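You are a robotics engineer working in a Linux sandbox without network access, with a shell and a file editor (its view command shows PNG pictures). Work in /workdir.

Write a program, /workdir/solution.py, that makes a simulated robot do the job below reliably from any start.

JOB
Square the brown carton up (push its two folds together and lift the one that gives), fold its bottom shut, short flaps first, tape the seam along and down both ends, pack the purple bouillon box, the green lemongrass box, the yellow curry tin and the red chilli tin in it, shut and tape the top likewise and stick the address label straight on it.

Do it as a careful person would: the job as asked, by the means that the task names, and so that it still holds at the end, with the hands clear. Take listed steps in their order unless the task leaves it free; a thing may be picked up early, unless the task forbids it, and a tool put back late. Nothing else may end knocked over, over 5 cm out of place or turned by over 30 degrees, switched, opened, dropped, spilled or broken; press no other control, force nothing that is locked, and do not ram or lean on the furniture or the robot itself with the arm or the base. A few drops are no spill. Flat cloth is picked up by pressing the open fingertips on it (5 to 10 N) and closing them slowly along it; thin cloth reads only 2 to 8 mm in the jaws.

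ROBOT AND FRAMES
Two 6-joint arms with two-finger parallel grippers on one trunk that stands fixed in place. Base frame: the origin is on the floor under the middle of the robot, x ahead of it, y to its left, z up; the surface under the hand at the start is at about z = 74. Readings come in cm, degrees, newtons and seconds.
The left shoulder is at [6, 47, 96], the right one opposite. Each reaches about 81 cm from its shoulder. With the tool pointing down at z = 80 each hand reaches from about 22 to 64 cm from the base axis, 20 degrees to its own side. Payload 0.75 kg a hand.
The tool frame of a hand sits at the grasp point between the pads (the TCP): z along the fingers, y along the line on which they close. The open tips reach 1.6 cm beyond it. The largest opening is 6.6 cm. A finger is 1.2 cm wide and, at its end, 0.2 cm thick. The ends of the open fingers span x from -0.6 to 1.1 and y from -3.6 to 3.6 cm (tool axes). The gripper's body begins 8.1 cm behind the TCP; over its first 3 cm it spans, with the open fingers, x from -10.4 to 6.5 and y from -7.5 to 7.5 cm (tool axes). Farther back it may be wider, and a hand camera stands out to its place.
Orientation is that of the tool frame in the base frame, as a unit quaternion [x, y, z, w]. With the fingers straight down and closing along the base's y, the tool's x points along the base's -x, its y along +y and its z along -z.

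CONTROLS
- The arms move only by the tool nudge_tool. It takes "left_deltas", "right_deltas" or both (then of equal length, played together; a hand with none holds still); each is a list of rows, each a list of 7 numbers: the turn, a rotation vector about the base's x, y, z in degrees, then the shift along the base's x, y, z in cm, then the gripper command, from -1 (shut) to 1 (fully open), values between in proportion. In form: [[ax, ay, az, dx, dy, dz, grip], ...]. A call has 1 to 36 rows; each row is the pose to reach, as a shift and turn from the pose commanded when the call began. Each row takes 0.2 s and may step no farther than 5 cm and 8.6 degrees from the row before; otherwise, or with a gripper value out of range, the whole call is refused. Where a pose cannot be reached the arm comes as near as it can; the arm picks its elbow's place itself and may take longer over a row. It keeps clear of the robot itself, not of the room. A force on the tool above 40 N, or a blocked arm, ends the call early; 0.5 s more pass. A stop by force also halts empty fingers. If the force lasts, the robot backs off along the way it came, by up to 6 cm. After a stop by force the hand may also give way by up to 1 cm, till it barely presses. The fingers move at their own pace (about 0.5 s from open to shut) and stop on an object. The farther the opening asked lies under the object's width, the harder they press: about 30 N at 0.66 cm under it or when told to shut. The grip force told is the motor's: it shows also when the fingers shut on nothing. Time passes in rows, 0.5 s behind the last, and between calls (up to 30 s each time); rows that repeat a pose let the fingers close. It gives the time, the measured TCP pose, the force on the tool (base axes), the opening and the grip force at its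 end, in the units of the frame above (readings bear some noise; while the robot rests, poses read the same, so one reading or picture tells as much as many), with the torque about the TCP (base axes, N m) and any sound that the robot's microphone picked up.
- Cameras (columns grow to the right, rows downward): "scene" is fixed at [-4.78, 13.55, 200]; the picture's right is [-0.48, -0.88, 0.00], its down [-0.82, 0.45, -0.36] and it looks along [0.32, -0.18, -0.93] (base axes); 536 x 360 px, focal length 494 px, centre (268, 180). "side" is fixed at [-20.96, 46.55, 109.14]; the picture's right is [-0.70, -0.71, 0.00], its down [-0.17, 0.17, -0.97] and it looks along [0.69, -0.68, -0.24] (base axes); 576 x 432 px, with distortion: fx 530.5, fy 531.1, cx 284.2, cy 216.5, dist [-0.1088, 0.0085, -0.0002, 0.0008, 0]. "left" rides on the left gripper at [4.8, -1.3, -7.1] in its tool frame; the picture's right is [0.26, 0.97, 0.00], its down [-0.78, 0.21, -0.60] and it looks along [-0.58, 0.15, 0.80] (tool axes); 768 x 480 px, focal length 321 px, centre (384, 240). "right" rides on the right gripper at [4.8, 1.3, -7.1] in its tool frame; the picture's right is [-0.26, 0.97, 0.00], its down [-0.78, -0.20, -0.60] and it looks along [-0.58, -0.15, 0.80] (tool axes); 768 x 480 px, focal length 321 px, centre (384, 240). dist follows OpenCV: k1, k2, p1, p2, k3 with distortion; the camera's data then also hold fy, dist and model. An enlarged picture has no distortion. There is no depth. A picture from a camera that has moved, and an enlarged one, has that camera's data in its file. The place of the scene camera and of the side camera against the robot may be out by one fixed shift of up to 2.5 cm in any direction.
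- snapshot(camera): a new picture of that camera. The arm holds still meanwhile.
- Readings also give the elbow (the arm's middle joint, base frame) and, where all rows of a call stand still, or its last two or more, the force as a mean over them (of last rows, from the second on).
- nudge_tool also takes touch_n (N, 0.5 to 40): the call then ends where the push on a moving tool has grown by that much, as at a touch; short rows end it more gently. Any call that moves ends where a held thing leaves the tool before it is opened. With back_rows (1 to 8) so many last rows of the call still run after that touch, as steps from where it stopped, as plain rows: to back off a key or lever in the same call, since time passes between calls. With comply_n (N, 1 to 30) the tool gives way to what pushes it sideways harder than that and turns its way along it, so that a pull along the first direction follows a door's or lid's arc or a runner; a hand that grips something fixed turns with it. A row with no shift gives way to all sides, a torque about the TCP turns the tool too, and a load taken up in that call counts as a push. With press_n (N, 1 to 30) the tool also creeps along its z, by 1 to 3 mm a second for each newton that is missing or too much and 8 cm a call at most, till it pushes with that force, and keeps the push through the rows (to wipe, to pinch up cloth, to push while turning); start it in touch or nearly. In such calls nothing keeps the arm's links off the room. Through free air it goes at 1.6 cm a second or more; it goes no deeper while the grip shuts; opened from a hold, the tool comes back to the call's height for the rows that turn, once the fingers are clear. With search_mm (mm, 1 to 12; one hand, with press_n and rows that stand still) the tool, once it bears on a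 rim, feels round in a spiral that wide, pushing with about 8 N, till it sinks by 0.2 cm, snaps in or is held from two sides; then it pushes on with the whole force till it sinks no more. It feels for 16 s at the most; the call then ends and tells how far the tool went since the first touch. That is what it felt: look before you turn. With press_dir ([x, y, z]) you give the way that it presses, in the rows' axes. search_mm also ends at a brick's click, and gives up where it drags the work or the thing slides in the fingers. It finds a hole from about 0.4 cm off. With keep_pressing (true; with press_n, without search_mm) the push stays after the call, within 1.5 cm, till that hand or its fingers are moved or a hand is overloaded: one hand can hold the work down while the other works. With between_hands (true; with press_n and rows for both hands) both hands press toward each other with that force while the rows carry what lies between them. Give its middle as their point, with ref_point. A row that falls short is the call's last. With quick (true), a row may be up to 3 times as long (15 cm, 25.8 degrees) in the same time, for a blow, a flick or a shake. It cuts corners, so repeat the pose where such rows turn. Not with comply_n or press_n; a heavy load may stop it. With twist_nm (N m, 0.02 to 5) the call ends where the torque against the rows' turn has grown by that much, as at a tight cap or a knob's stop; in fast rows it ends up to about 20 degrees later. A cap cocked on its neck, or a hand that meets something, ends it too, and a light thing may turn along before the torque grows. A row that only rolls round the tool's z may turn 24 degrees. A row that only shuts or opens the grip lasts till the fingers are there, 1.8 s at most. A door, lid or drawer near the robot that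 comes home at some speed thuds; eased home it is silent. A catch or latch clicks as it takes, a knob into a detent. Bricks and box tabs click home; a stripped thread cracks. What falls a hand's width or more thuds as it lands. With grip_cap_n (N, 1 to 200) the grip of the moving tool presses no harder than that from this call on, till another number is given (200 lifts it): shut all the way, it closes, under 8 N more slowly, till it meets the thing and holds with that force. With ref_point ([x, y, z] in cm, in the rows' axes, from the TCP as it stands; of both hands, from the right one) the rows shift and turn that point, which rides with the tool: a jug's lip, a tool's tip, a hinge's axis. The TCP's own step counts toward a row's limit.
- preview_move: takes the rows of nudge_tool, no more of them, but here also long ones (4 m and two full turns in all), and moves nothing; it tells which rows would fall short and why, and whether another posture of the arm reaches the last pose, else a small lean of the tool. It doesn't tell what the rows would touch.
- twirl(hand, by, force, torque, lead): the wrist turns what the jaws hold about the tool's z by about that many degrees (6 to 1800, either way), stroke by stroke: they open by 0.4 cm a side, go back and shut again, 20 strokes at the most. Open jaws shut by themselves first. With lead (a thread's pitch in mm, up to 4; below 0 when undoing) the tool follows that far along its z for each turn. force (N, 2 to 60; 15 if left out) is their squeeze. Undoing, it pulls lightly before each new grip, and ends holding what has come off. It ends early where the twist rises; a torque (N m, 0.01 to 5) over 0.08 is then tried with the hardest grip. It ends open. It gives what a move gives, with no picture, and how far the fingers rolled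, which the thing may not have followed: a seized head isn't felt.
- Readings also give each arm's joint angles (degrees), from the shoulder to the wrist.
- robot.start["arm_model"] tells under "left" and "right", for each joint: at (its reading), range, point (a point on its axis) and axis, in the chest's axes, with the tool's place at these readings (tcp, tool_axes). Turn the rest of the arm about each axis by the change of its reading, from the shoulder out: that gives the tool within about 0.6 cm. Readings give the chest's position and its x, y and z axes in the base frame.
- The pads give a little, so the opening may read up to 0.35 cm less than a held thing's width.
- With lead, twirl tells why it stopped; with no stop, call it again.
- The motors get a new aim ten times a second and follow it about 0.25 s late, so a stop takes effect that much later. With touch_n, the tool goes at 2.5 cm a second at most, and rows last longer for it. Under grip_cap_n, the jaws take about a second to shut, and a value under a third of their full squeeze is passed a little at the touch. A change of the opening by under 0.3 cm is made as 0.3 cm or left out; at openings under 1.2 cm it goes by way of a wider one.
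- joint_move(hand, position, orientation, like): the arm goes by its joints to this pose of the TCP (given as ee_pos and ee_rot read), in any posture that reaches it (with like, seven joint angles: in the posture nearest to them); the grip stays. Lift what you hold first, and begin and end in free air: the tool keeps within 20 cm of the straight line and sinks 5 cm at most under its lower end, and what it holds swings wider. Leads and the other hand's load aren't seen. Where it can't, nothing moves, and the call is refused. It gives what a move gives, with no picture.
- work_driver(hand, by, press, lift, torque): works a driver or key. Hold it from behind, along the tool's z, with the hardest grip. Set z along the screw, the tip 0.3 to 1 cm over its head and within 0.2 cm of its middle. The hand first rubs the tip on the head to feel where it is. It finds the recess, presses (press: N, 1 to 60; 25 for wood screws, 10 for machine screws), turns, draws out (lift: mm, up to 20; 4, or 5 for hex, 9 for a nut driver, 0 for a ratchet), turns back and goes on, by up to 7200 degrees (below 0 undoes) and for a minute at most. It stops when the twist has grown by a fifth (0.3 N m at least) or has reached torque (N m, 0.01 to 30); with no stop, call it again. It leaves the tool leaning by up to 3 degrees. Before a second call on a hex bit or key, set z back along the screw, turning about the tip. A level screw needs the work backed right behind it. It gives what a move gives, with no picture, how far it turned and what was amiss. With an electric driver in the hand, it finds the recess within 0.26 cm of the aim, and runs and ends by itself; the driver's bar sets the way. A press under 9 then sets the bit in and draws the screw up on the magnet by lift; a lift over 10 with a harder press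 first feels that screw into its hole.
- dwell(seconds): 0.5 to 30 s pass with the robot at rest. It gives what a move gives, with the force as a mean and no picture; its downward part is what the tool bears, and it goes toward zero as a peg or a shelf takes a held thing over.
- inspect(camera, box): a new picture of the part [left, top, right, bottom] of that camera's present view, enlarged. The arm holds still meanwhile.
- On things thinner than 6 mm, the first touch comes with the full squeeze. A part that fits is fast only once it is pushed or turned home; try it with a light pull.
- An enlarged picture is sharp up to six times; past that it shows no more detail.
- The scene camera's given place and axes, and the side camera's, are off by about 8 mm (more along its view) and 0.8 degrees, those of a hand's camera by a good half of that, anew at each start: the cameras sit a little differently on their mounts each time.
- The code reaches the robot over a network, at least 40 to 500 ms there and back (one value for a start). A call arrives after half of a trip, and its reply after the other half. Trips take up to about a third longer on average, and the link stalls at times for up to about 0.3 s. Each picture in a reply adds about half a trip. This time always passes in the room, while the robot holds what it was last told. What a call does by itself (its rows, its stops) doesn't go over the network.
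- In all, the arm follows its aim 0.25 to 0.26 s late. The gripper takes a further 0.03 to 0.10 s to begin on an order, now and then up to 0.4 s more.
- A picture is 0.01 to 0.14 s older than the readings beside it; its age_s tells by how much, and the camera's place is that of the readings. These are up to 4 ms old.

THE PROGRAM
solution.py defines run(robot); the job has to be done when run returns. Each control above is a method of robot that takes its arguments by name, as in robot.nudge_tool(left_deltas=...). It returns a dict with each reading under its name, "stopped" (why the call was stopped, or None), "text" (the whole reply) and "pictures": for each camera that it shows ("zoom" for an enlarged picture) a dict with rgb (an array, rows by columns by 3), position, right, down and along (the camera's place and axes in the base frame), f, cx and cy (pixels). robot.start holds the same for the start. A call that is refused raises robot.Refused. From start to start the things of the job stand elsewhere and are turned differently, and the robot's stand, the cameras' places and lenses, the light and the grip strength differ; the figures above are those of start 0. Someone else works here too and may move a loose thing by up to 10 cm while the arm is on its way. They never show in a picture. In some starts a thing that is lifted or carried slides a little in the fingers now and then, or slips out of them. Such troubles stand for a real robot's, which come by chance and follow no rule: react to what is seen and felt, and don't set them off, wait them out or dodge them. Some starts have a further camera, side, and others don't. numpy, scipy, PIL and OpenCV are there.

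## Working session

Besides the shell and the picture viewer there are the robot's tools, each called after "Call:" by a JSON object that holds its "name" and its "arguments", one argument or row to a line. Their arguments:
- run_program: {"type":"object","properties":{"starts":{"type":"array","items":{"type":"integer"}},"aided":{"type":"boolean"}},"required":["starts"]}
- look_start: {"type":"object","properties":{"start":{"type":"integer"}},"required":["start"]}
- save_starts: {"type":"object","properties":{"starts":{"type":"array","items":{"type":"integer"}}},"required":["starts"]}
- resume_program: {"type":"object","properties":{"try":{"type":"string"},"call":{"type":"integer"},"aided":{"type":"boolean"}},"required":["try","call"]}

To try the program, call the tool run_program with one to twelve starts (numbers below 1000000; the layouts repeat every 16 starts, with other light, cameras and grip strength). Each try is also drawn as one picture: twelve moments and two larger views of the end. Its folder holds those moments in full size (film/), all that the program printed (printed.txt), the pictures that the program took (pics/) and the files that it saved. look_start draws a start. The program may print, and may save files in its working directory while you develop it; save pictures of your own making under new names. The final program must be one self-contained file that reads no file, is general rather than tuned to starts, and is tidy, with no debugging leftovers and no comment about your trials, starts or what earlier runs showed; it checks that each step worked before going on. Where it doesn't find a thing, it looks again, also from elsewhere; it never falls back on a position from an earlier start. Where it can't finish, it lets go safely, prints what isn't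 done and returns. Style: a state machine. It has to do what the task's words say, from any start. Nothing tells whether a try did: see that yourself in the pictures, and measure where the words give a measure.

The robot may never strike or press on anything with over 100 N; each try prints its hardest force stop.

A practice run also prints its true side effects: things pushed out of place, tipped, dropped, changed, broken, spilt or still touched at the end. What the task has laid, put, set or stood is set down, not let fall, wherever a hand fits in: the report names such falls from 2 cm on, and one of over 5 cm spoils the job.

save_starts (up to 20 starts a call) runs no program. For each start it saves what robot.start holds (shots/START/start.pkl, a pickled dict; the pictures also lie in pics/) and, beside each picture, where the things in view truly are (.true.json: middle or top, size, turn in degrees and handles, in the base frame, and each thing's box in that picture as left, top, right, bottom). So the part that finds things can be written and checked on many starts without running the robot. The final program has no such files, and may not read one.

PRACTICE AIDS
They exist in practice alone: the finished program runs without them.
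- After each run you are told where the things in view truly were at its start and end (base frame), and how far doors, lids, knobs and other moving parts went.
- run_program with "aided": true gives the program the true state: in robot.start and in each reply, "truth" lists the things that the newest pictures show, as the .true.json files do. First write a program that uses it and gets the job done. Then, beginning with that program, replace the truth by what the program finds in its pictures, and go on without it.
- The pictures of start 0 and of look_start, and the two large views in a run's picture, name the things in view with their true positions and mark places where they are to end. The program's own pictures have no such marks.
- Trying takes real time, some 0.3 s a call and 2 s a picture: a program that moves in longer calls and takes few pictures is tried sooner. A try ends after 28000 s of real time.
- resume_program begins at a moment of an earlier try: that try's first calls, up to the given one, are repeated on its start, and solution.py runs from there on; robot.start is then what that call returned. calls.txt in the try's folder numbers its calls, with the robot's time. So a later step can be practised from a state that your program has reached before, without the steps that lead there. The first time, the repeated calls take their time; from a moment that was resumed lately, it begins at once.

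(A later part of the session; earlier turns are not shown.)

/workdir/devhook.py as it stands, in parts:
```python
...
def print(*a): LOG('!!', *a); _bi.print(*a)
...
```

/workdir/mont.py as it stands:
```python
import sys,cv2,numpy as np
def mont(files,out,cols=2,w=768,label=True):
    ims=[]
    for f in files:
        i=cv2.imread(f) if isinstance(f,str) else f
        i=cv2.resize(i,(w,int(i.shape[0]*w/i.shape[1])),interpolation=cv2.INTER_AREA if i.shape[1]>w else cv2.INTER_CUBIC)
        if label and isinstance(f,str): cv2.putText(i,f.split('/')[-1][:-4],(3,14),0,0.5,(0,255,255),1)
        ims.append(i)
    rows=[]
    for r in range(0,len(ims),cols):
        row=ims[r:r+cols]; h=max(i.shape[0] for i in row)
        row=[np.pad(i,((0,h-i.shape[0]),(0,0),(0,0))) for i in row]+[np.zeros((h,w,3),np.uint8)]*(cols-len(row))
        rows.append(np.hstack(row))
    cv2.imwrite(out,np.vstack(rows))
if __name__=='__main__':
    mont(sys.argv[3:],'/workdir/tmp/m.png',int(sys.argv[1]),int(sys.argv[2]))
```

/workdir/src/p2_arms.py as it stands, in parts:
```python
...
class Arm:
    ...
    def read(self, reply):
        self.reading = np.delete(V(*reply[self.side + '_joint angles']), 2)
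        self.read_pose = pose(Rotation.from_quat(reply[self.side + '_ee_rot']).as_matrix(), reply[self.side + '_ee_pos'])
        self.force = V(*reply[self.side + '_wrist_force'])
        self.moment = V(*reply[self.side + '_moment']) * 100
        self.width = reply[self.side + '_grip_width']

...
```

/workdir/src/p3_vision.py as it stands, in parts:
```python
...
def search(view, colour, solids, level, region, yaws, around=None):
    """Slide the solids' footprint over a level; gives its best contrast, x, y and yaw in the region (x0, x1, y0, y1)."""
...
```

```bash
cd /workdir && cat > tmp/tp.py <<'EOF'
import glob,re,sys
for log in sorted(glob.glob(sys.argv[1]+'/log.txt')):
    L=open(log).read().split('\n'); state=None; out=[]
    for i,l in enumerate(L):
        if l.startswith('=='):
            if state=='check_tape' and out: print(log[5:16],' '.join(out)); out=[]
            state=l.split()[1]
            if state=='tape':
                if out: print(log[5:16],' '.join(out))
                out=[l.split()[4]]
            first=True
        m=re.search(r'truth front\[\s*(\S+)\s+(\S+)\s+(\S+)\] yaw (\S+)',l)
        if m and out and state in('tape','check_tape'): out.append('(%s %s %s)'%(m[1],m[2],m[4]))
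        if state=='tape' and re.search(r' tape:\d+ nudge L',l) and re.search(r'L1[0-2] ',l): out.append(re.search(r'lag\[.*?\] a\d+ F\[.*?\]',l)[0])
        if state=='tape' and 'snap' in l and 'heard' in l: out.append('snap@'+l.split()[0])
        if l.startswith('!!') and out: out.append('!!'+l[3:25])
    if out: print(log[5:16],' '.join(out))
EOF
python3 tmp/tp.py 'runs/105_*' | cut -c1-250
```

```text
105_start48 266 (35.7 -20.4 -39.0) lag[0.3 0.7 -2.8] a3 F[-3 6 19] (35.7 -20.6 -39.0) snap@286 (36.1 -20.4 -38.0)
105_start49 247 (37.5 -18.8 -42.0) lag[0.1 0.6 -2.7] a3 F[-3 6 18] (37.6 -19. -42.0) snap@267 (37.8 -18.9 -42.0)
105_start49 606 (46.3 -8.5 -45.0) lag[-0.2 0.7 -2.6] a3 F[-10 13 21] (46.4 -8.7 -45.0) snap@627 (46.6 -8.7 -44.0)
105_start50 223 (35.9 -20.5 -39.0) lag[0.1 0.8 -2.7] a3 F[-2 6 19] (35.9 -20.8 -40.0) snap@244 (36.3 -20.7 -39.0)
105_start50 787 (47.8 -8.1 -43.0) lag[-0.5 0.7 -3.1] a2 F[-18 14 25] (47.8 -8.1 -43.0) (50.1 -9.9 -46.0) !!tape: the blade did no snap@814
105_start50 846 (50.3 -10.1 -46.0) (50.3 -10.1 -46.0) !!tape: out of the left  snap@861
105_start50 897 (50.3 -10.2 -46.0) (50.3 -10.2 -46.0) !!tape: out of the left  snap@911
105_start50 947 (50.3 -10.2 -46.0) (50.3 -10.2 -46.0) !!tape out of the left a
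105_start51 248 (34.9 -19.8 -42.0) lag[0.2 0.6 -2.8] a3 F[-6 8 20] (34.8 -20. -42.0) snap@270 (35.2 -20. -42.0)
105_start51 619 (47.3 -8.8 -43.0) lag[-0 1 -2.8] a3 F[-11 13 20] (47.5 -9.2 -43.0) snap@642 (47.6 -9. -43.0) (47.6 -9. -43.0) !!check_tape: the tape d
105_start51 690 (47.5 -9. -43.0) lag[-0 0.8 -2.8] a3 F[-7 11 19] (47.7 -9.2 -43.0) snap@714 (47.8 -9.2 -43.0) (47.8 -9.2 -43.0) !!check_tape: the tape d
105_start51 762 (47.7 -9.1 -43.0) lag[0.1 0.8 -2.8] a3 F[-11 13 20] (47.9 -9.4 -43.0) snap@785 (48. -9.3 -43.0) (48. -9.3 -43.0) !!check_tape: the tape d
105_start51 833 (47.9 -9.3 -43.0) lag[0.1 0.8 -2.8] a3 F[-10 14 19] (48.1 -9.5 -43.0) snap@855 (48.2 -9.4 -42.0) (48.2 -9.4 -42.0) !!check_tape: the tape d
105_start51 903 (48.1 -9.4 -42.0) lag[-0 0.8 -2.8] a3 F[-11 13 19] (48.3 -9.6 -43.0) snap@924 (48.4 -9.5 -42.0) (48.4 -9.5 -42.0) !!check_tape: the tape d
105_start51 972 (48.3 -9.4 -42.0) lag[-0 0.9 -2.8] a3 F[-3 6 18] (48.5 -9.7 -43.0) snap@993 (48.6 -9.6 -42.0) (48.6 -9.6 -42.0) !!check_tape: the tape d
105_start51 1041 (48.5 -9.6 -42.0) lag[0.1 0.8 -2.8] a3 F[-9 10 19] (48.6 -9.8 -42.0) snap@1061 !!Not done: tape its top
105_start53 265 (36.6 -19.4 -43.0) lag[0 0.6 -2.7] a3 F[-2 4 18] (36.6 -19.5 -43.0) snap@284 (36.8 -19.6 -43.0)
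105_start53 686 (46.6 -7.9 -42.0) lag[0.1 0.9 -2.6] a3 F[-13 13 18] (46.6 -7.9 -42.0) snap@706 (46.7 -7.8 -42.0) (46.7 -7.8 -42.0) !!check_tape: the tape d
105_start53 754 (46.7 -7.8 -42.0) lag[-0.2 1 -2.6] a3 F[-10 12 19] (46.8 -7.9 -42.0) snap@774 (46.8 -7.8 -41.0)
105_start56 202 (36.4 -20. -41.0) lag[0.3 0.7 -2.7] a3 F[-1 4 18] (36.4 -20.2 -41.0) snap@221 (36.8 -20.2 -41.0)
105_start56 616 (47.2 -9.3 -40.0) lag[0 0.7 -2.6] a3 F[-11 14 18] (47. -9.4 -41.0) snap@637 snap@638 (47.1 -9.3 -41.0)
105_start58 250 (37.3 -20.4 -39.0) lag[0.1 0.6 -2.8] a3 F[-4 6 19] (37.2 -20.7 -39.0) snap@269 (37.7 -20.5 -38.0)
105_start58 631 (47.4 -8.4 -45.0) lag[-0.1 0.8 -2.7] a3 F[-6 8 17] (47.4 -8.4 -45.0) snap@651 (47.6 -8.5 -45.0)
105_start59 274 (36.2 -19.5 -39.0) lag[0.1 0.7 -2.7] a3 F[-4 6 19] (36.1 -19.8 -39.0) snap@294 (36.6 -19.7 -38.0)
105_start59 702 (46. -7.9 -45.0) lag[-0.1 0.7 -2.6] a3 F[-9 13 18] (46.2 -8.1 -45.0) snap@723 (46.3 -8.1 -45.0)
105_start60 276 (34.7 -19.5 -41.0) lag[0.1 0.6 -2.8] a3 F[-6 10 21] (34.6 -19.6 -41.0) snap@297 (35.1 -19.6 -40.0) (35.1 -19.6 -40.0) !!check_tape: the tape d
105_start60 345 (35.2 -19.6 -40.0) lag[0.1 0.6 -2.8] a3 F[-4 7 20] (35. -19.8 -40.0) snap@367 (35.4 -19.8 -39.0)
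105_start60 767 snap@771 snap@772 (45.6 -8. -42.0) lag[0 0.9 -2.8] a3 F[-8 11 20] (45.6 -8. -42.0) snap@787 (45.8 -8.1 -42.0) (45.8 -8.1 -42.0) !!check_tape: the tape d
105_start60 835 (45.8 -8.1 -42.0) lag[0 0.8 -2.8] a3 F[-7 9 20] (45.8 -8.1 -42.0) snap@856 (45.9 -8.2 -42.0)
105_start61 421 (36.7 -19.4 -41.0) snap@432 lag[0.2 0.7 -2.7] a3 F[-2 4 18] (36.9 -19.5 -41.0) snap@444 (37. -19.5 -41.0) (37. -19.5 -41.0) !!check_tape: the tape d
105_start63 220 (34.9 -20.3 -39.0) lag[0.1 0.9 -2.7] a3 F[1 2 18] (34.9 -20.6 -39.0) snap@240 (35.3 -20.3 -39.0)
105_start63 581 (46.7 -8.2 -43.0) lag[-0 0.6 -2.7] a3 F[-11 14 20] (46.8 -8.4 -44.0) snap@601 (47. -8.3 -43.0)
```

```bash
cd /workdir/runs/105_start50; ls f801* f81[0-3]* ; python3 ../../mont.py 3 600 f801_153_0.jpg f801_153_1.jpg f811_trouble_scene.jpg f812_trouble_left.jpg f813_trouble_right.jpg ../105_start49/f61[89]_*_1.jpg ../105_start49/f620_*_1.jpg 2>&1 | tail -1; ls ../105_start49/f6[12]*
```

```text
f801_153_0.jpg
f801_153_1.jpg
f811_trouble_scene.jpg
f812_trouble_left.jpg
f813_trouble_right.jpg
AttributeError: 'NoneType' object has no attribute 'shape'
../105_start49/f613_126_0.jpg
../105_start49/f613_126_1.jpg
../105_start49/f620_127_0.jpg
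../105_start49/f620_127_1.jpg
```

```bash
cd /workdir/runs/105_start50; python3 ../../mont.py 3 600 f801_153_0.jpg f801_153_1.jpg f811_trouble_scene.jpg f812_trouble_left.jpg  ../105_start49/f620_127_0.jpg ../105_start49/f620_127_1.jpg 2>&1 | tail -1; grep -n '^79[6-9]' log.txt | cut -c1-250; grep -n '^61[5-8]' ../105_start49/log.txt | cut -c1-250
```

```text
1080:796 1092s tape:1747 nudge L13 tip[40.3 -3.3 92.3] lag[-0.2 -0.2 0 ] a0 F[6 -10 -2] w6.59
1081:797 1094s tape:1749 joint L0 tip[58.3 10.8 92.8] q[25 41 59 36 57 -3]
1082:798 1095s tape:1749 joint L0 tip[48.1 -1.5 87.9] q[34 58 42 52 73 2]
1083:799 1098s tape:1750 nudge L12 tip[45.6 -5.9 81.9] lag[-0.5 0.7 -3.1] a2 F[-18 14 25] w6.59
827:615 858s tape:1747 nudge L13 tip[38.3 -3.2 92.4] lag[-0.1 -0.3 -0.1] a0 F[4 -9 -2] w6.59
828:616 860s tape:1749 joint L0 tip[59.8 13.8 108.4] q[20 28 60 44 56 20]
829:617 861s tape:1749 joint L0 tip[45.7 -1.5 88 ] q[36 53 52 54 70 -2]
830:618 864s tape:1750 nudge L12 tip[42.7 -6 81.5] lag[-0.2 0.7 -2.6] a3 F[-10 13 21] w6.59
```

View /workdir/tmp/m.png

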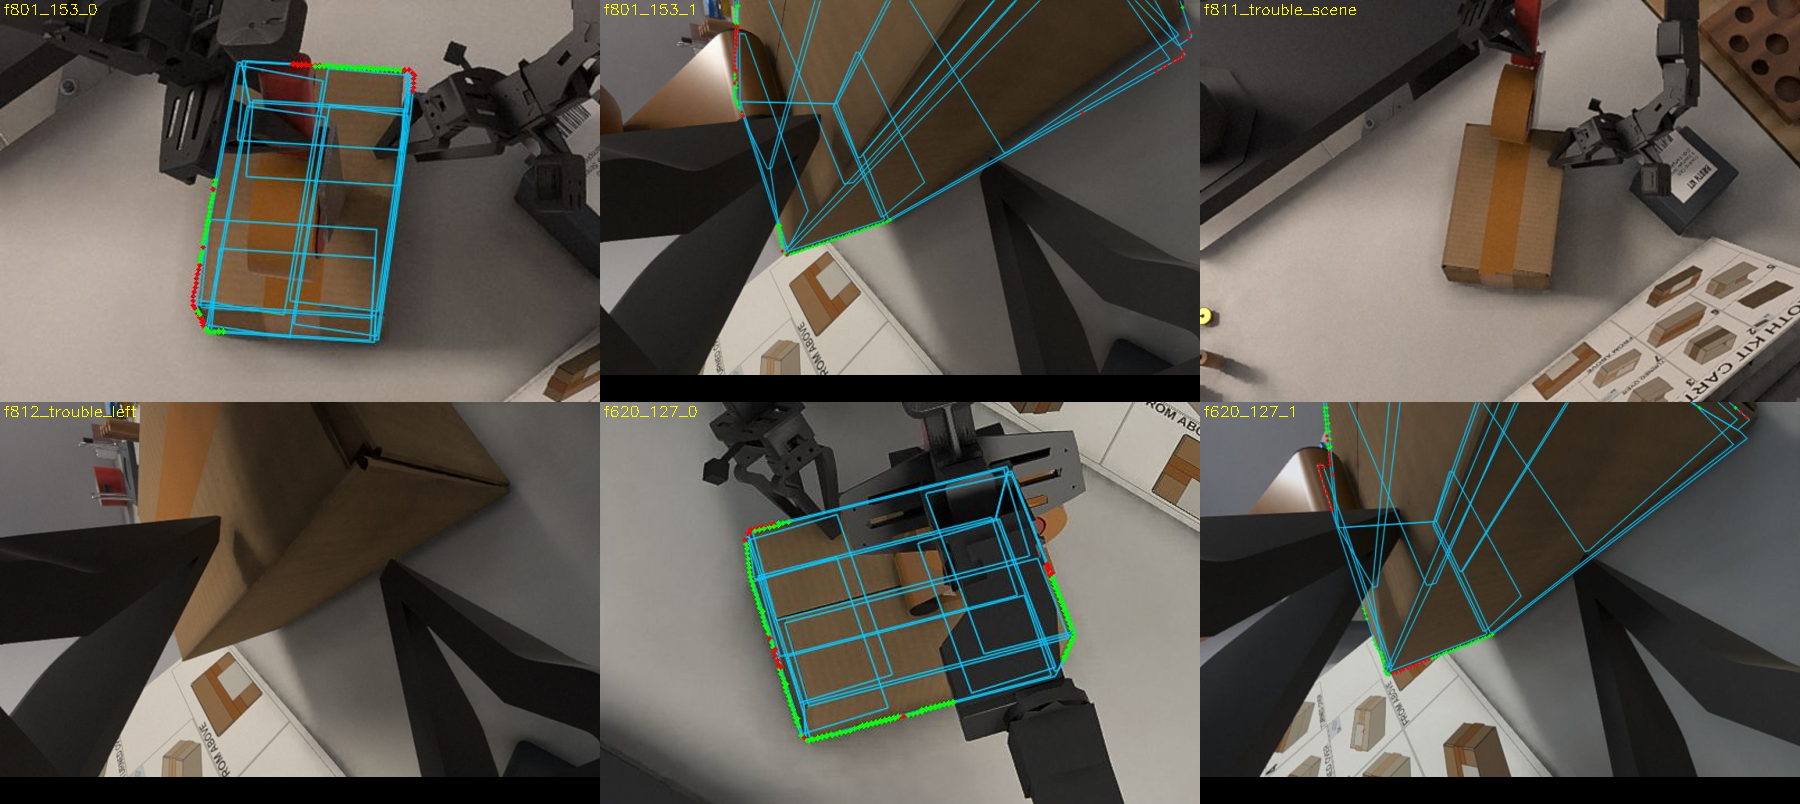

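```bash
cd /workdir; for r in 49:621:628 56:631:639 63:595:602 58:645:652; do IFS=: read s a b <<<"$r"; awk -v a=$a -v b=$b '$1>=a && $1<=b && /nudge/' runs/105_start$s/log.txt | cut -c1-170; echo; done; cat src/p5_bench.py
```

```text
621 870s roll:1720<tape:1752 nudge R26 tip[35 -6 106.7] lag[0.1 0.1 -0.1] a1 F[-1 -2 -7] w2.18 M[25 14 8] | heard: rip, rip, rip
622 874s roll:1720<tape:1753 nudge R14 tip[22.3 6.7 95.9] lag[0.1 0.3 1.2] a1 F[0 -11 -2] w2.18 M[-3 37 -14]
623 876s roll:1720<tape:1754 nudge R9 tip[22.3 7 96.3] lag[0.2 -0 0.9] a1 F[2 -12 -3] w2.22 M[16 38 18] | heard: rip
624 877s roll:1720<tape:1755 nudge R3 tip[22.3 6.9 95 ] lag[0.2 0.1 0.8] a1 F[0 0 -2] w2.22 M[7 21 -14]
625 880s roll:1720<tape:1756 nudge R10 tip[23.1 5.9 92.6] lag[1.7 -0.5 0.6] a2 F[-4 2 0] w2.22 M[-13 64 -31] | heard: rip
626 883s roll:1720<tape:1758 nudge R12 tip[26.5 2.8 96.4] lag[1.2 -0.4 0.7] a2 F[-1 14 -6] w2.26 M[5 40 -10]
627 885s roll:1720<tape:1758 nudge R6 tip[28 1.2 97.7] lag[1.4 -0.6 0.6] a2 F[-1 13 -5] w2.26 M[0 39 -15] | heard: snap
628 887s roll:1720<tape:1762 nudge R9 tip[24 5.3 102.8] lag[0.2 -0.2 1 ] a2 F[0 -12 -5] w2.26 M[7 48 18]

633 986s roll:1720<tape:1752 nudge R29 tip[35.6 -7.5 106.6] lag[0.1 0.1 0.2] a1 F[-0 0 -8] w2.16 M[26 13 9] | heard: rip, rip, rip, rip
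634 989s roll:1720<tape:1753 nudge R14 tip[22.1 3.9 96.2] lag[0 0.3 1.2] a2 F[-0 -4 -2] w2.16 M[-1 35 -20]
635 992s roll:1720<tape:1754 nudge R9 tip[22 4.3 96 ] lag[0.1 -0.1 1 ] a1 F[1 -10 -3] w2.22 M[7 41 22] | heard: rip
636 993s roll:1720<tape:1755 nudge R3 tip[22 4.1 94.8] lag[0.1 0.1 0.7] a1 F[0 -1 -1] w2.22 M[10 22 -14]
637 996s roll:1720<tape:1756 nudge R10 tip[22.6 3.5 92.2] lag[2.1 -0.6 0.7] a3 F[-6 4 1] w2.28 M[-14 76 -32] | heard: rip, snap, rip
638 999s roll:1720<tape:1758 nudge R12 tip[26.4 0.6 96.2] lag[1.2 -0.4 0.6] a2 F[-3 10 -5] w2.28 M[11 44 -9] | heard: snap
639 1001s roll:1720<tape:1762 nudge R8 tip[23.8 2.8 102.6] lag[0.2 -0.2 0.9] a2 F[0 -9 -6] w2.28 M[1 51 15]

596 1096s roll:1720<tape:1752 nudge R27 tip[36.2 -6.7 106.2] lag[0.1 0.2 0.3] a1 F[-0 -0 -9] w2.17 M[23 10 10] | heard: rip, rip, rip
597 1099s roll:1720<tape:1753 nudge R14 tip[23.4 5.8 96 ] lag[0.1 0.2 1.3] a2 F[-0 -5 -2] w2.17 M[-3 28 -20]
598 1102s roll:1720<tape:1754 nudge R9 tip[23.4 5.9 96.2] lag[0.1 0.1 1.1] a1 F[1 -13 -4] w2.18 M[17 34 14] | heard: rip
599 1104s roll:1720<tape:1755 nudge R3 tip[23.3 5.9 94.9] lag[0.1 0.1 1 ] a1 F[-2 2 -2] w2.18 M[-4 24 -18]
600 1107s roll:1720<tape:1756 nudge R10 tip[24 5.1 92.6] lag[1.8 -0.5 0.8] a2 F[-4 4 0] w2.20 M[-16 77 -27] | heard: rip
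601 1110s roll:1720<tape:1758 nudge R11 tip[27.4 2 96.3] lag[1.4 -0.4 0.7] a2 F[-3 14 -5] w2.21 M[7 42 -9] | heard: snap
602 1112s roll:1720<tape:1762 nudge R8 tip[25 4.3 102.5] lag[0.2 -0 1.2] a2 F[1 -12 -6] w2.21 M[3 46 15]

645 948s roll:1720<tape:1752 nudge R27 tip[35.3 -5.9 106.2] lag[0.1 0.3 0.3] a1 F[-0 -3 -9] w2.18 M[23 17 6] | heard: rip, rip, rip
646 951s roll:1720<tape:1753 nudge R14 tip[22.9 6.7 95.4] lag[0.1 0.4 1.5] a2 F[0 -12 -3] w2.18 M[-8 38 -14]
647 954s roll:1720<tape:1754 nudge R9 tip[22.9 7 96 ] lag[0.1 0 1.1] a1 F[1 -11 -3] w2.18 M[14 35 18] | heard: rip
648 955s roll:1720<tape:1755 nudge R3 tip[22.9 6.8 94.6] lag[0.1 0.2 1 ] a1 F[-0 0 -1] w2.18 M[-3 25 -18]
649 958s roll:1720<tape:1756 nudge R10 tip[23.4 6 92.1] lag[2 -0.5 0.8] a2 F[-5 6 1] w2.21 M[-16 67 -28] | heard: rip, rip
650 960s roll:1720<tape:1758 nudge R11 tip[26.6 2.9 95.8] lag[1.5 -0.4 0.9] a2 F[-1 15 -5] w2.21 M[-1 46 -16]
651 962s roll:1720<tape:1758 nudge R6 tip[28.2 1.5 97.2] lag[1.5 -0.6 0.8] a2 F[-1 14 -4] w2.21 M[-3 47 -10] | heard: snap
652 965s roll:1720<tape:1762 nudge R9 tip[24.4 5.3 102.2] lag[0.2 0 1.2] a1 F[0 -7 -5] w2.18 M[-7 44 -4]



# ----------------------------------------------------------------- the bench

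class Bench:
    """What is known of the table: finds the things and moves the goods about."""

    def __init__(self, robot):
        self.hands = Hands(robot)
        self.eyes = Eyes(self.hands)
        self.left, self.right = self.hands.arms
        self.goods, self.flat, self.gun, self.label = new_things()
        self.packed, self.failed, self.box = [], [], None
        self.edge, self.border, self.work = None, None, None
        self.put_back = None

    @property
    def loose(self):
        return [good for good in self.goods if good not in self.packed]

    def note(self, thing):
        self.hands.obstacles[thing.name] = thing.blocks()

    def park(self, *arms):
        for arm in arms:
            if np.abs(arm.reading - PARKED).max() > 5:
                arm.travel(PARKED + arm.offset)

    def peek(self, arm, target, sides):
        """A hand camera's picture of a point, from one of the offsets in sides."""
        poses = [arm.look_pose(target + side, target, heading(a) + Z / 5) for side in sides for a in range(0, 360, 30)]
        poses = [T for T in poses if self.hands.allows(arm, [T], room=3)]
        if not poses:
            raise Trouble('no place to look from')
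        arm.goto([arm.choose(poses, lambda T: [T])])
        return self.eyes.hand(arm)

    def views(self, region, arms):
        """Pictures of a region: from the scene camera, again with the free arms out of its way, then from their cameras."""
        yield self.eyes.scene()
        self.park(*arms)
        yield self.eyes.scene()
        x0, x1, y0, y1 = region
        for y in np.interp((0.5, 0.2, 0.8), (0, 1), (y0, y1)):
            target = V((x0 + x1) / 2, y, TABLE)
            arm = min(arms, key=lambda arm: norm(arm.shoulder - target))
            yield self.peek(arm, target, [unit((arm.shoulder - target) * (1, 1, 0)) * d + Z * 38 for d in (10, 18, 26)])
            self.park(arm)

    def confirm(self, thing, view, place):
        """Measure a thing that a picture suggests at a place."""
        if place is None:
            return False
        close = view if view.arm else self.eyes.scene(at(thing.posed(place), thing.solids))
        if thing.fit([close], place, 1.0):
            self.note(thing)
            return True
        return False

    def locate(self, things, arms):
        missing = list(things)
        for view in self.views(np.array([t.region for t in things]).mean(0), arms):
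            missing = [t for t in missing if not self.confirm(t, view, t.seek(view))]
            if not missing:
                return
        raise Trouble('did not find the ' + ' and the '.join(t.name for t in missing))

    def sight(self, thing, arm):
        """A last look with the hand that is about to take a thing."""
        expected, views = thing.place, [self.eyes.hand(arm)]
        if not (thing.fit(views, expected, 0.6, 10) or thing.fit(views + [self.eyes.scene(thing.points)], expected, 0.6, 10)):
            raise Trouble(f'the {thing.name} is not where it was')
        self.note(thing)

    def see_box(self, *arms, needed=True):
        """Fit the carton to the scene camera's picture and to those of the given hands; gives the pictures."""
        views = [self.eyes.scene(self.box.points)] + [self.eyes.hand(arm) for arm in arms]
        found = self.box.fit(views, 0.68 if needed else 0.58)
        if needed and not (found or self.box.fit([self.eyes.scene()] + views, 0.55, wide=True)):
            raise Trouble('the carton does not look as it should')
        self.note(self.box)
        return views

    # Moving the goods

    def grasps(self, good, arm, place, kinds, blocks=None):
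        """The grasps (tool poses in the thing's frame) by which an arm can take a good at a place, but none that has failed twice."""
        for kind in kinds:
            for side in good.sides(20):
                K = good.grasp(side, *kind)
                T = on_table(*place) @ K
                if sum(a is arm and (gap(T, F) < (1.5, 30)).all() for a, F in self.failed) < 2 and self.can_hold(good, arm, T, blocks):
                    yield K

    def can_hold(self, good, arm, T, blocks=None):
        return self.hands.allows(arm, [shifted(T, Z * 6), T], blocks or self.hands.blocks([good.name]), good.width + 1.7)

    def packing_grasps(self, good, place, blocks=None):
        return self.grasps(good, self.right, place, [(30, 0), (18, 0)] if good.round else [(8, 0.7), (0, 2), (14, 0)], blocks)

    def moving_grasps(self, good, arm, place, blocks=None):
        kinds = [(15, 0), (30, 0), (-15, 0), (-28, 0)] if good.round else [(0, 0), (15, 0), (0, 2), (28, 1), (-15, 0), (0, 0, 14), (0, 0, -14)]
        return self.grasps(good, arm, place, kinds, blocks)

    def packable(self, good, place, blocks=None):
        return next(self.packing_grasps(good, place, blocks), None) is not None

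    def later_blocks(self):
        """What will stand on the table, apart from the goods, while the carton is packed."""
        box = Box(self.work + Y, 90, True)
        box.flaps[[FRONT, BACK]] = -28
        return box.blocks() + self.gun.blocks() + self.label.blocks()

    def gettable(self, good, place):
        blocks = self.later_blocks()
        return self.packable(good, place, blocks) or next(self.moving_grasps(good, self.left, place, blocks), None) is not None

    def free_places(self, good, keep_clear):
        """Places on the table with room for a good, the nearest first."""
        blocks, places = self.hands.blocks([good.name]), []
        for x in np.arange(self.edge + 2.5, 60, 1.5):
            for y in np.arange(-30, 22, 1.5):
                for yaw in [0] if good.round else range(0, 180, 15):
                    hull = at(on_table(x, y, yaw), good.hull[good.hull[:, 2] == 0] + Z)
                    if hull[:, 0].min() > self.edge - 0.5 and hull[:, 0].max() < 62 and hull[:, 1].max() < self.border:
                        room = min(distance(blocks, hull).min(), distance(keep_clear, hull).min() + 1.2)
                        if room > 1.5:
                            places.append((norm(good.place[:2] - (x, y)) - 2.5 * min(room, 4), x, y, yaw))
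        return [V(*place[1:]) for place in sorted(places)]

    def plan_move(self, good, keep_clear, suits):
        """Arm, grasp and goal for moving a good to a place that suits, or None."""
        grasps = [(arm, K) for arm in self.hands.arms for K in self.moving_grasps(good, arm, good.place)]
        places = self.free_places(good, keep_clear) if grasps else []
        for spare, place in [(spare, place) for spare in (0.7, 0.2) for place in places]:
            if all(suits(place + spare * d) for d in (Y, X, -Y, -X, 0)):
                for arm, K in grasps:
                    for yaw in sorted(good.sides(40), key=lambda yaw: abs(wrap(place[2] + yaw - good.place[2]))):
                        if self.can_hold(good, arm, on_table(*place + (0, 0, yaw)) @ K):
                            return arm, K, place + (0, 0, yaw)
        return None

    def take(self, good, arm, K):
        other = self.left if arm is self.right else self.right
        self.park(other)
        arm.grip(min(OPEN, good.width + 1.7), hold=0)
        arm.goto([shifted(good.pose @ K, Z * 6), good.pose @ K])
        arm.move(shifted(good.pose @ K, Z * 4.5))
        self.sight(good, arm)
        T = good.pose @ K
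        arm.move(shifted(T, Z * 4))
        arm.settle(shifted(T, Z * 4))
        self.failed.append((arm, T))
        for z in (1.3, 0):
            lag = arm.lag[2]
            arm.shift(Z * (T[2, 3] + z - arm.pose[2, 3]), cm=1.0, loaded=True)
            if arm.lag[2] < min(lag, 0) - 0.75 and arm.pose[2, 3] - T[2, 3] > 1:
                raise Trouble(f'the hand has met something over the {good.name}')
        arm.grip(0, hold=3, grip_cap_n=22 if good.round else 12)
        if abs(arm.width - good.width) > 0.8:
            raise Trouble(f'missed the {good.name}')
        self.failed.clear()
        K = inv(good.pose) @ arm.pose
        arm.held, origin = at(inv(K), good.hull), good.place
        self.put_back = lambda: self.set_down(good, arm, K, origin)
        del self.hands.obstacles[good.name]
        arm.shift(Z * 6, cm=2, carrying=True)

    def check_grip(self, good, arm):
        if abs(arm.width - good.width) > 0.8:
            self.put_back = None
            raise Trouble(f'lost the {good.name}')

    def release(self, good, arm):
        self.put_back, arm.held = None, np.zeros((0, 3))
        arm.grip(min(OPEN, good.width + 0.8), grip_cap_n=200)

    def set_down(self, good, arm, K, place):
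        self.check_grip(good, arm)
        T = on_table(*place) @ K
        arm.goto([shifted(T, Z * 6), T])
        self.check_grip(good, arm)
        arm.move([shifted(T, Z * 1.5), shifted(T, Z * 0.7), T], cm=1.5, loaded=True, carrying=True)
        self.release(good, arm)
        good.place = place
        self.note(good)
        arm.shift(Z * 7, loaded=True)

    def move_good(self, good, arm, K, place):
        self.take(good, arm, K)
        self.set_down(good, arm, K, place)
        self.park(arm)

    def move_aside(self, good, keep_clear):
        """Take a good out of the way, to a place from which it can be packed later."""
        later = self.later_blocks() + self.hands.blocks([good.name, 'carton'])
        plan = good is self.loose[0] and self.plan_move(good, keep_clear, lambda place: self.packable(good, place, later))
        plan = plan or self.plan_move(good, keep_clear, lambda place: self.gettable(good, place))
        if plan:
            self.move_good(good, *plan)
        return bool(plan)

    def bring_in_reach(self, good):
        """Move a good to where the right hand can take it, after moving one that blocks this."""
        keep_clear, suits = self.box.blocks(), lambda place: self.packable(good, place)
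        plan = self.plan_move(good, keep_clear, suits)
        if plan:
            return self.move_good(good, *plan)
        for other in self.loose[1:]:
            del self.hands.obstacles[other.name]
            plan = self.plan_move(good, keep_clear, suits)
            self.note(other)
            wanted = plan and [block(on_table(*place), (-7.5, 7.5), (-6, 6), (0, 5)) for place in (plan[2], good.place)]
            if plan and self.move_aside(other, keep_clear + wanted):
                return None
        raise Trouble(f'no way to get at the {good.name}')
```

```bash
cd /workdir; cat src/p2_arms.py
```

```text
# ---------------------------------------------------------------------- arms

LIMITS = np.array([[-175, 175], [-104, 70], [24, 178], [-175, 175], [-105, 126], [-175, 175]], float)
UPPER_ARM, FOREARM, HAND = np.hypot(6, 30), 30.0, 20.0
ELBOW_KINK = np.degrees(np.arctan2(6, 30))
TOOL_AXES = np.column_stack([-Z, Y, X])
PARKED = V(-40, -25, 120, 0, 50, 0)
FURNITURE = [block(np.eye(4), (-50, 150), (-150, 150), (0, TABLE)),
             block(np.eye(4), (-30, 19), (-150, 150), (0, 85)),
             block(np.eye(4), (19, 150), (-150, -56), (0, 83)),
             block(np.eye(4), (19, 150), (36, 150), (0, 83))]


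def hand_points(sign, width):
    """Points on the fingers, their rail, the wrist, the camera and its counterpart (tool frame)."""
    fingers = [(sx * (0.55 + 0.33 * d if d < 7 else 2.0), sy * (width / 2 + y), TIP - d)
               for d in (0, 1.5, 3, 4.5, 6.4, 8.5) for sx in (1, -1) for sy in (1, -1)
               for y in (0.07 * max(0, d - 1.5), min(2.6, 0.2 + 0.37 * d))]
    return np.vstack([fingers, grid((-3, 2.7), (-7.5, 7.5), (-11, -8.1), (3, 8, 2)), grid((-3.5, 2), (-2.5, 2.5), (-22, -11), (2, 2, 5)),
                      grid((4.3, 6.5), (-1.3 * sign - 1.2, -1.3 * sign + 1.2), (-9.5, -7)),
                      grid((-11.5, -5), (-2.3, 2.3), (-14, -9), (4, 3, 2))])


class Arm:
    """One arm. All of its poses and joint angles are true ones: the readings plus the calibrated offsets."""

    def __init__(self, hands, side):
        self.hands, self.side, self.sign = hands, side, 1 if side == 'left' else -1
        self.shoulder = V(6, 47 * self.sign, 96)
        self.base = [block(pose(p=self.shoulder), (-11, 11), (-11, 11), (-30, 14), 11)]
        self.offset = np.zeros(6)
        self.shapes = [hand_points(self.sign, w) for w in range(8)]
        self.held = np.zeros((0, 3))
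        self.jaws = OPEN
        # Per big joint: the way it last ran, its sag and dead band, and the doubt about those two.
        self.way = np.zeros(3)
        self.slack = np.array([[0, 0.12], [-0.5, 0.65], [-0.2, 0.38]])
        self.doubt = np.array([np.diag(d) for d in ((0.05, 0.005), (0.2, 0.05), (0.2, 0.03))])

    def read(self, reply):
        self.reading = np.delete(V(*reply[self.side + '_joint angles']), 2)
        self.read_pose = pose(Rotation.from_quat(reply[self.side + '_ee_rot']).as_matrix(), reply[self.side + '_ee_pos'])
        self.force = V(*reply[self.side + '_wrist_force'])
        self.moment = V(*reply[self.side + '_moment']) * 100
        self.width = reply[self.side + '_grip_width']

    def resume(self):
        """Take the present pose as the commanded one, as the robot does after a stop."""
        self.command, self.goal, self.way = self.read_pose, self.pose, np.zeros(3)

    @property
    def q(self):
        return self.reading + self.offset

    @property
    def pose(self):
        return self.correction(self.reading, self.offset) @ self.read_pose

    @property
    def tip(self):
        return at(self.pose, (0, 0, TIP))

    @property
    def lag(self):
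        return self.goal[:3, 3] - self.pose[:3, 3]

    def correction(self, reading, offset):
        return self.forward(reading + offset) @ inv(self.forward(reading))

    def chain(self, q):
        """Tool pose, elbow and wrist."""
        R = turn(Z, -self.sign * q[0]) @ turn(Y, q[1])
        elbow = self.shoulder + R @ V(6, 0, 30)
        R = R @ turn(Y, q[2] - 90)
        wrist = elbow + R[:, 0] * FOREARM
        R = R @ turn(X, -self.sign * q[3]) @ turn(Y, q[4]) @ turn(X, -self.sign * q[5])
        return pose(R @ TOOL_AXES, wrist + R[:, 0] * HAND), elbow, wrist

    def forward(self, q):
        return self.chain(q)[0]

    def postures(self, T):
        """Both wrist postures for a pose; out of reach the elbow lies beyond its limit."""
        w = T[:3, 3] - HAND * T[:3, 2] - self.shoulder
        d = np.clip(norm(w), 5, UPPER_ARM + FOREARM - 0.02)
        corner = lambda a, b, c: np.degrees(np.arccos((a * a + b * b - c * c) / (2 * a * b)))
        q1 = bearing((w[2], np.hypot(w[0], w[1]))) - corner(UPPER_ARM, d, FOREARM) - ELBOW_KINK
        q2 = 180 - corner(UPPER_ARM, FOREARM, d) + ELBOW_KINK
        R = (turn(Z, bearing(w)) @ turn(Y, q1 + q2 - 90)).T @ T[:3, :3] @ TOOL_AXES.T
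        bend = np.degrees(np.arccos(np.clip(R[0, 0], -1, 1)))
        return [V(-self.sign * bearing(w), q1, q2, -self.sign * bearing((-f * R[2, 0], f * R[1, 0])), f * bend,
                  -self.sign * bearing((f * R[0, 2], f * R[0, 1]))) for f in (1, -1)]

    def margin(self, q):
        """Degrees to the nearest joint limit or to the straight wrist."""
        q = q - self.offset
        return min((q - LIMITS[:, 0]).min(), (LIMITS[:, 1] - q).min(), abs(q[4]) - 6)

    def track(self, poses, q):
        """The joint angles that carry on from q through the poses."""
        out = []
        for T in poses:
            q = q + min((wrap(p - q) for p in self.postures(T)), key=lambda d: np.abs(d).sum())
            out.append(q)
        return out

    def plan(self, path):
        """The margin and the first joint angles of the best posture for a path."""
        poses = dense(path)
        ways = [(min(map(self.margin, self.track(poses, q))), q) for q in self.postures(path[0])]
        return max(ways, key=lambda w: min(w[0], 10) - np.abs(w[1] - self.q).sum() / 200)

    def choose(self, options, path_of):
        """Of several options the one whose path is followed best."""
        def worth(option):
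            path = path_of(option)
            margin, q = self.plan(path)
            room = distance(FURNITURE[1:], np.vstack([at(T, self.shapes[-1]) for T in path])).min()
            return min(margin, 12) + 4 * min(room - 1, 0) - np.abs(q - self.q).sum() / 100
        return max(options, key=worth)

    def look_pose(self, eye, target, up):
        """The tool pose that sets the camera at eye, looking at target."""
        R = aim(target - eye, up) @ aim(V(-0.58, 0.15 * self.sign, 0.8), X).T
        return pose(R, eye - R @ V(4.8, -1.3 * self.sign, -7.1))

    def body(self, q, width=None):
        """Points on the arm and on what it holds, and their radii."""
        T, elbow, wrist = self.chain(q)
        t = np.linspace(0, 1, 8)[:, None]
        links = np.vstack([wrist + t * (elbow - wrist), wrist + t[:3] * (T[:3, 3] - wrist), elbow + t[:5] * (self.shoulder - elbow)])
        hand = np.vstack([self.shapes[int(np.clip(round(self.width if width is None else width), 0, 7))], self.held])
        return np.vstack([at(T, hand), links]), np.r_[np.zeros(len(hand)), np.full(len(links), 3.5)]

    def lead(self, path):
        """Commands that carry the joints through their dead band onto the wanted poses."""
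        track, out = self.track([self.goal] + path, self.q), []
        for before, q in zip(track, track[1:]):
            self.way = np.clip(self.way + (q - before)[:3] / 0.08, -1, 1)
            T = self.forward(q - self.offset + np.r_[self.slack[:, 0] + self.slack[:, 1] * self.way, 0, 0, 0])
            last = out[-1] if out else self.command
            out.append(blend(last, T, 1 / max(1, *gap(last, T) / (4.9, 8.4))))
        return out

    def learn(self, before):
        """Update sag and dead band from where a free move came to rest."""
        now = self.postures(self.read_pose)[0]
        miss = self.postures(self.command)[0] - now
        for j in range(3):
            h = V(1, self.way[j])
            error = miss[j] - h @ self.slack[j]
            if abs(h[1]) == 1 and (self.reading[j] - before[j]) * h[1] > 0.3 and abs(error) < 1.2:
                P = self.doubt[j] + np.diag([0.02, 0.0005])
                gain = P @ h / (h @ P @ h + 0.04)
                self.slack[j] += gain * error
                self.doubt[j] = P - np.outer(gain, h @ P)

    def play(self, path, jaws, **how):
        self.hands.play({self: path}, {self: jaws}, **how)

    def move(self, path, jaws=None, **how):
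        self.hands.move({self: path}, {} if jaws is None else {self: jaws}, **how)

    def shift(self, d, **how):
        self.move(shifted(self.goal, d), **how)

    def grip(self, jaws, hold=1, **how):
        self.move(self.goal, jaws, hold=hold, loaded=True, **how)

    def settle(self, T, times=2):
        """Correct the goal until the hand truly stands at T."""
        for _ in range(times):
            error = T[:3, 3] - self.pose[:3, 3]
            if norm(error) > 0.12:
                self.shift(0.8 * error, loaded=True)

    def feel(self, d, most, step=0.35):
        """Step along d until the hand stays behind; gives its pose at the touch."""
        behind = np.clip(self.lag @ d, -0.2, 0.2)
        for _ in range(int(most / step) + 1):
            last = self.pose[:3, 3]
            self.shift(d * step, loaded=True)
            if (self.pose[:3, 3] - last) @ d < step / 2 and (self.lag @ d - behind > 0.45 or -self.force @ d > 11):
                return self.pose
        raise Trouble('felt nothing where a surface should be')

    def swing(self, q, splits=2):
        """Go to a posture by the joints."""
        T, like = self.forward(q - self.offset), np.insert(q - self.offset, 2, 0)
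        try:
            reply = self.hands.call('joint_move', hand=self.side, position=T[:3, 3].tolist(), like=like.tolist(),
                                    orientation=Rotation.from_matrix(T[:3, :3]).as_quat().tolist())
        except self.hands.robot.Refused:
            if not splits:
                raise Trouble('the arm found no way') from None
            for x in ((self.q + q) / 2, q):
                self.swing(x, splits - 1)
            return
        self.resume()
        self.doubt[:, 0, 0] += (0.02, 0.4, 0.2)
        if reply['stopped']:
            raise Trouble(reply['stopped'])
        self.command = T

    def travel(self, q):
        for x in self.hands.route(self, q):
            self.swing(x)

    def goto(self, path):
        """Go to the first pose of a path, clear of everything, in a posture that can follow the rest."""
        margin, q = self.plan(path)
        if margin < 0:
            raise Trouble(f'out of the {self.side} arm\'s reach')
        self.travel(q)


class Hands:
    """Both arms, and the obstacles that they keep clear of."""

    def __init__(self, robot):
        self.robot, self.obstacles, self.rng = robot, {}, np.random.default_rng(1)
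        self.arms = self.left, self.right = Arm(self, 'left'), Arm(self, 'right')
        for arm in self.arms:
            arm.read(robot.start)
            arm.resume()

    def call(self, name, **args):
        reply = getattr(self.robot, name)(**args)
        for arm in self.arms:
            if arm.side + '_ee_pos' in reply:
                arm.read(reply)
        return reply

    def play(self, paths, jaws=None, loaded=False, carrying=False, **options):
        """One row per pose. loaded: the hands bear on something. carrying: losing a held thing is trouble."""
        n = max(map(len, paths.values()))
        padded = lambda rows: (list(rows) + [rows[-1]] * n)[:n]
        paths = {arm: padded(path) for arm, path in paths.items()}
        jaws = {arm: padded(np.atleast_1d((jaws or {}).get(arm, arm.jaws))) for arm in paths}
        first, restarts, heard = 0, 0, ''
        while first < n:
            last, rows, before = min(n, first + 36), {}, {arm: arm.reading for arm in paths}
            for arm, path in paths.items():
                C, led = arm.command, arm.lead(path[first:last])
                rows[arm.side + '_deltas'] = [
                    np.r_[rotvec(T[:3, :3] @ C[:3, :3].T), T[:3, 3] - C[:3, 3], np.clip(2 * w / OPEN - 1, -1, 1)].tolist()
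                    for T, w in zip(led, jaws[arm][first:last])]
                arm.command, arm.goal, arm.jaws = led[-1], path[last - 1], jaws[arm][last - 1]
            reply = self.call('nudge_tool', **rows, **options)
            stopped, heard = reply['stopped'], heard + str(reply.get('heard'))
            for arm in paths:
                if stopped or 'short' in reply['text']:
                    arm.resume()
                elif not loaded:
                    arm.learn(before[arm])
            if stopped:
                if carrying or 'held thing' not in stopped:
                    raise Trouble(stopped)
                restarts += 1
                if restarts > 2:
                    break
                last = min(range(first, last), key=lambda i: sum(gap(paths[arm][i], arm.pose) @ (1, 0.25) for arm in paths))
            first = last
        self.heard = heard

    def move(self, goals, jaws=None, cm=3.0, deg=6.5, hold=1, **how):
        """Straight through each hand's waypoints, all hands in step."""
        goals = {arm: [arm.goal] + (g if isinstance(g, list) else [g]) for arm, g in goals.items()}
        for arm in jaws or {}:
            goals.setdefault(arm, [arm.goal, arm.goal])
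        paths = {arm: [] for arm in goals}
        for i in range(max(map(len, goals.values())) - 1):
            legs = {arm: (g[min(i, len(g) - 1)], g[min(i + 1, len(g) - 1)]) for arm, g in goals.items()}
            n = max(steps_between(A, B, cm, deg) for A, B in legs.values())
            for arm, (A, B) in legs.items():
                paths[arm] += [blend(A, B, (k + 1) / n) for k in range(n)]
        self.play({arm: path + path[-1:] * hold for arm, path in paths.items()}, jaws, **how)

    def blocks(self, skip=()):
        return [b for name, blocks in self.obstacles.items() if name not in skip for b in blocks]

    def room(self, arm, q, blocks=None, width=None):
        """Clearance of a posture from the furniture, the arm's own base and the blocks (by default all things)."""
        points, radii = arm.body(q, width)
        things = FURNITURE + (self.blocks() if blocks is None else blocks)
        return min((distance(things, points) - radii).min(), distance(arm.base, points[radii == 0]).min())

    def allows(self, arm, path, blocks=None, width=None, room=0.35):
        """Whether an arm can follow a path and has room at its waypoints."""
        if max(norm(T[:3, 3] - HAND * T[:3, 2] - arm.shoulder) for T in path) > UPPER_ARM + FOREARM - 1:
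            return False
        margin, q = arm.plan(path)
        return margin > 4 and all(self.room(arm, x, blocks, width) > room for x in arm.track(path, q))

    def route(self, arm, b, want=3.0):
        """Joint waypoints to the posture b that keep clear of everything, the other arm included."""
        other = self.left if arm is self.right else self.right
        peer, peer_radii = (x[::2] for x in other.body(other.q))
        a, rng = arm.q, self.rng

        def room(q):
            points, radii = arm.body(q)
            apart = np.linalg.norm(points[::2, None] - peer, axis=2) - radii[::2, None] - peer_radii
            return min(self.room(arm, q), apart.min() - 2)

        def clear(p, q, room_p, room_q):
            A, B = arm.forward(p)[:3, 3], arm.forward(q)[:3, 3]
            n = int(np.abs((q - p) * (1, 1, 1, 0.4, 0.5, 0.3)).max() / 3) + 2
            for t in sorted(np.arange(1, n) / n, key=lambda t: abs(t - 0.5)):
                x = p + (q - p) * t
                P = arm.forward(x)[:3, 3]
                if P[2] < min(A[2], B[2]) - 4 or norm(P - A - (B - A) * t) > 16:
                    return False
                if room(x) < min(want, room_p - 0.3 + 8 * t, room_q - 0.3 + 8 * (1 - t)):
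                    return False
            return True

        ends = room(a), room(b)
        if clear(a, b, *ends):
            return [b]
        trees = [[a]], [[b]]
        for tree, q, end in zip(trees, (a, b), ends):
            T = arm.forward(q)
            for z in (8, 16) if end < want + 2 else ():
                x = arm.track([shifted(T, (Z + unit(arm.shoulder - T[:3, 3]) / 4) * z)], q)[0]
                if arm.margin(x) > 4 and x[2] > 45 and room(x) > want and clear(q, x, end, 9):
                    tree.append([q, x])
        for k in range(1200):
            x = a + (b - a) * rng.uniform() + rng.normal(0, (14, 12, 14, 20, 20, 20)) * (0.5 + k % 400 / 150) - (8, 12, 0, 0, 0, 0)
            if arm.margin(x) < 4 or x[2] < 55 or room(x) < want + 0.5:
                continue
            links = []
            for tree, end in zip(trees, ends):
                near = sorted(tree[1:], key=lambda way: np.abs(way[-1] - x).sum())[:3]
                links.append(next((way for way in tree[:1] + near if clear(way[-1], x, end if len(way) == 1 else 9, 9)), None))
            if all(links):
                return links[0][1:] + [x] + links[1][::-1]
            for tree, way in zip(trees, links):
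                if way:
                    tree.append(way + [x])
        raise Trouble(f'no free way for the {arm.side} arm')
```

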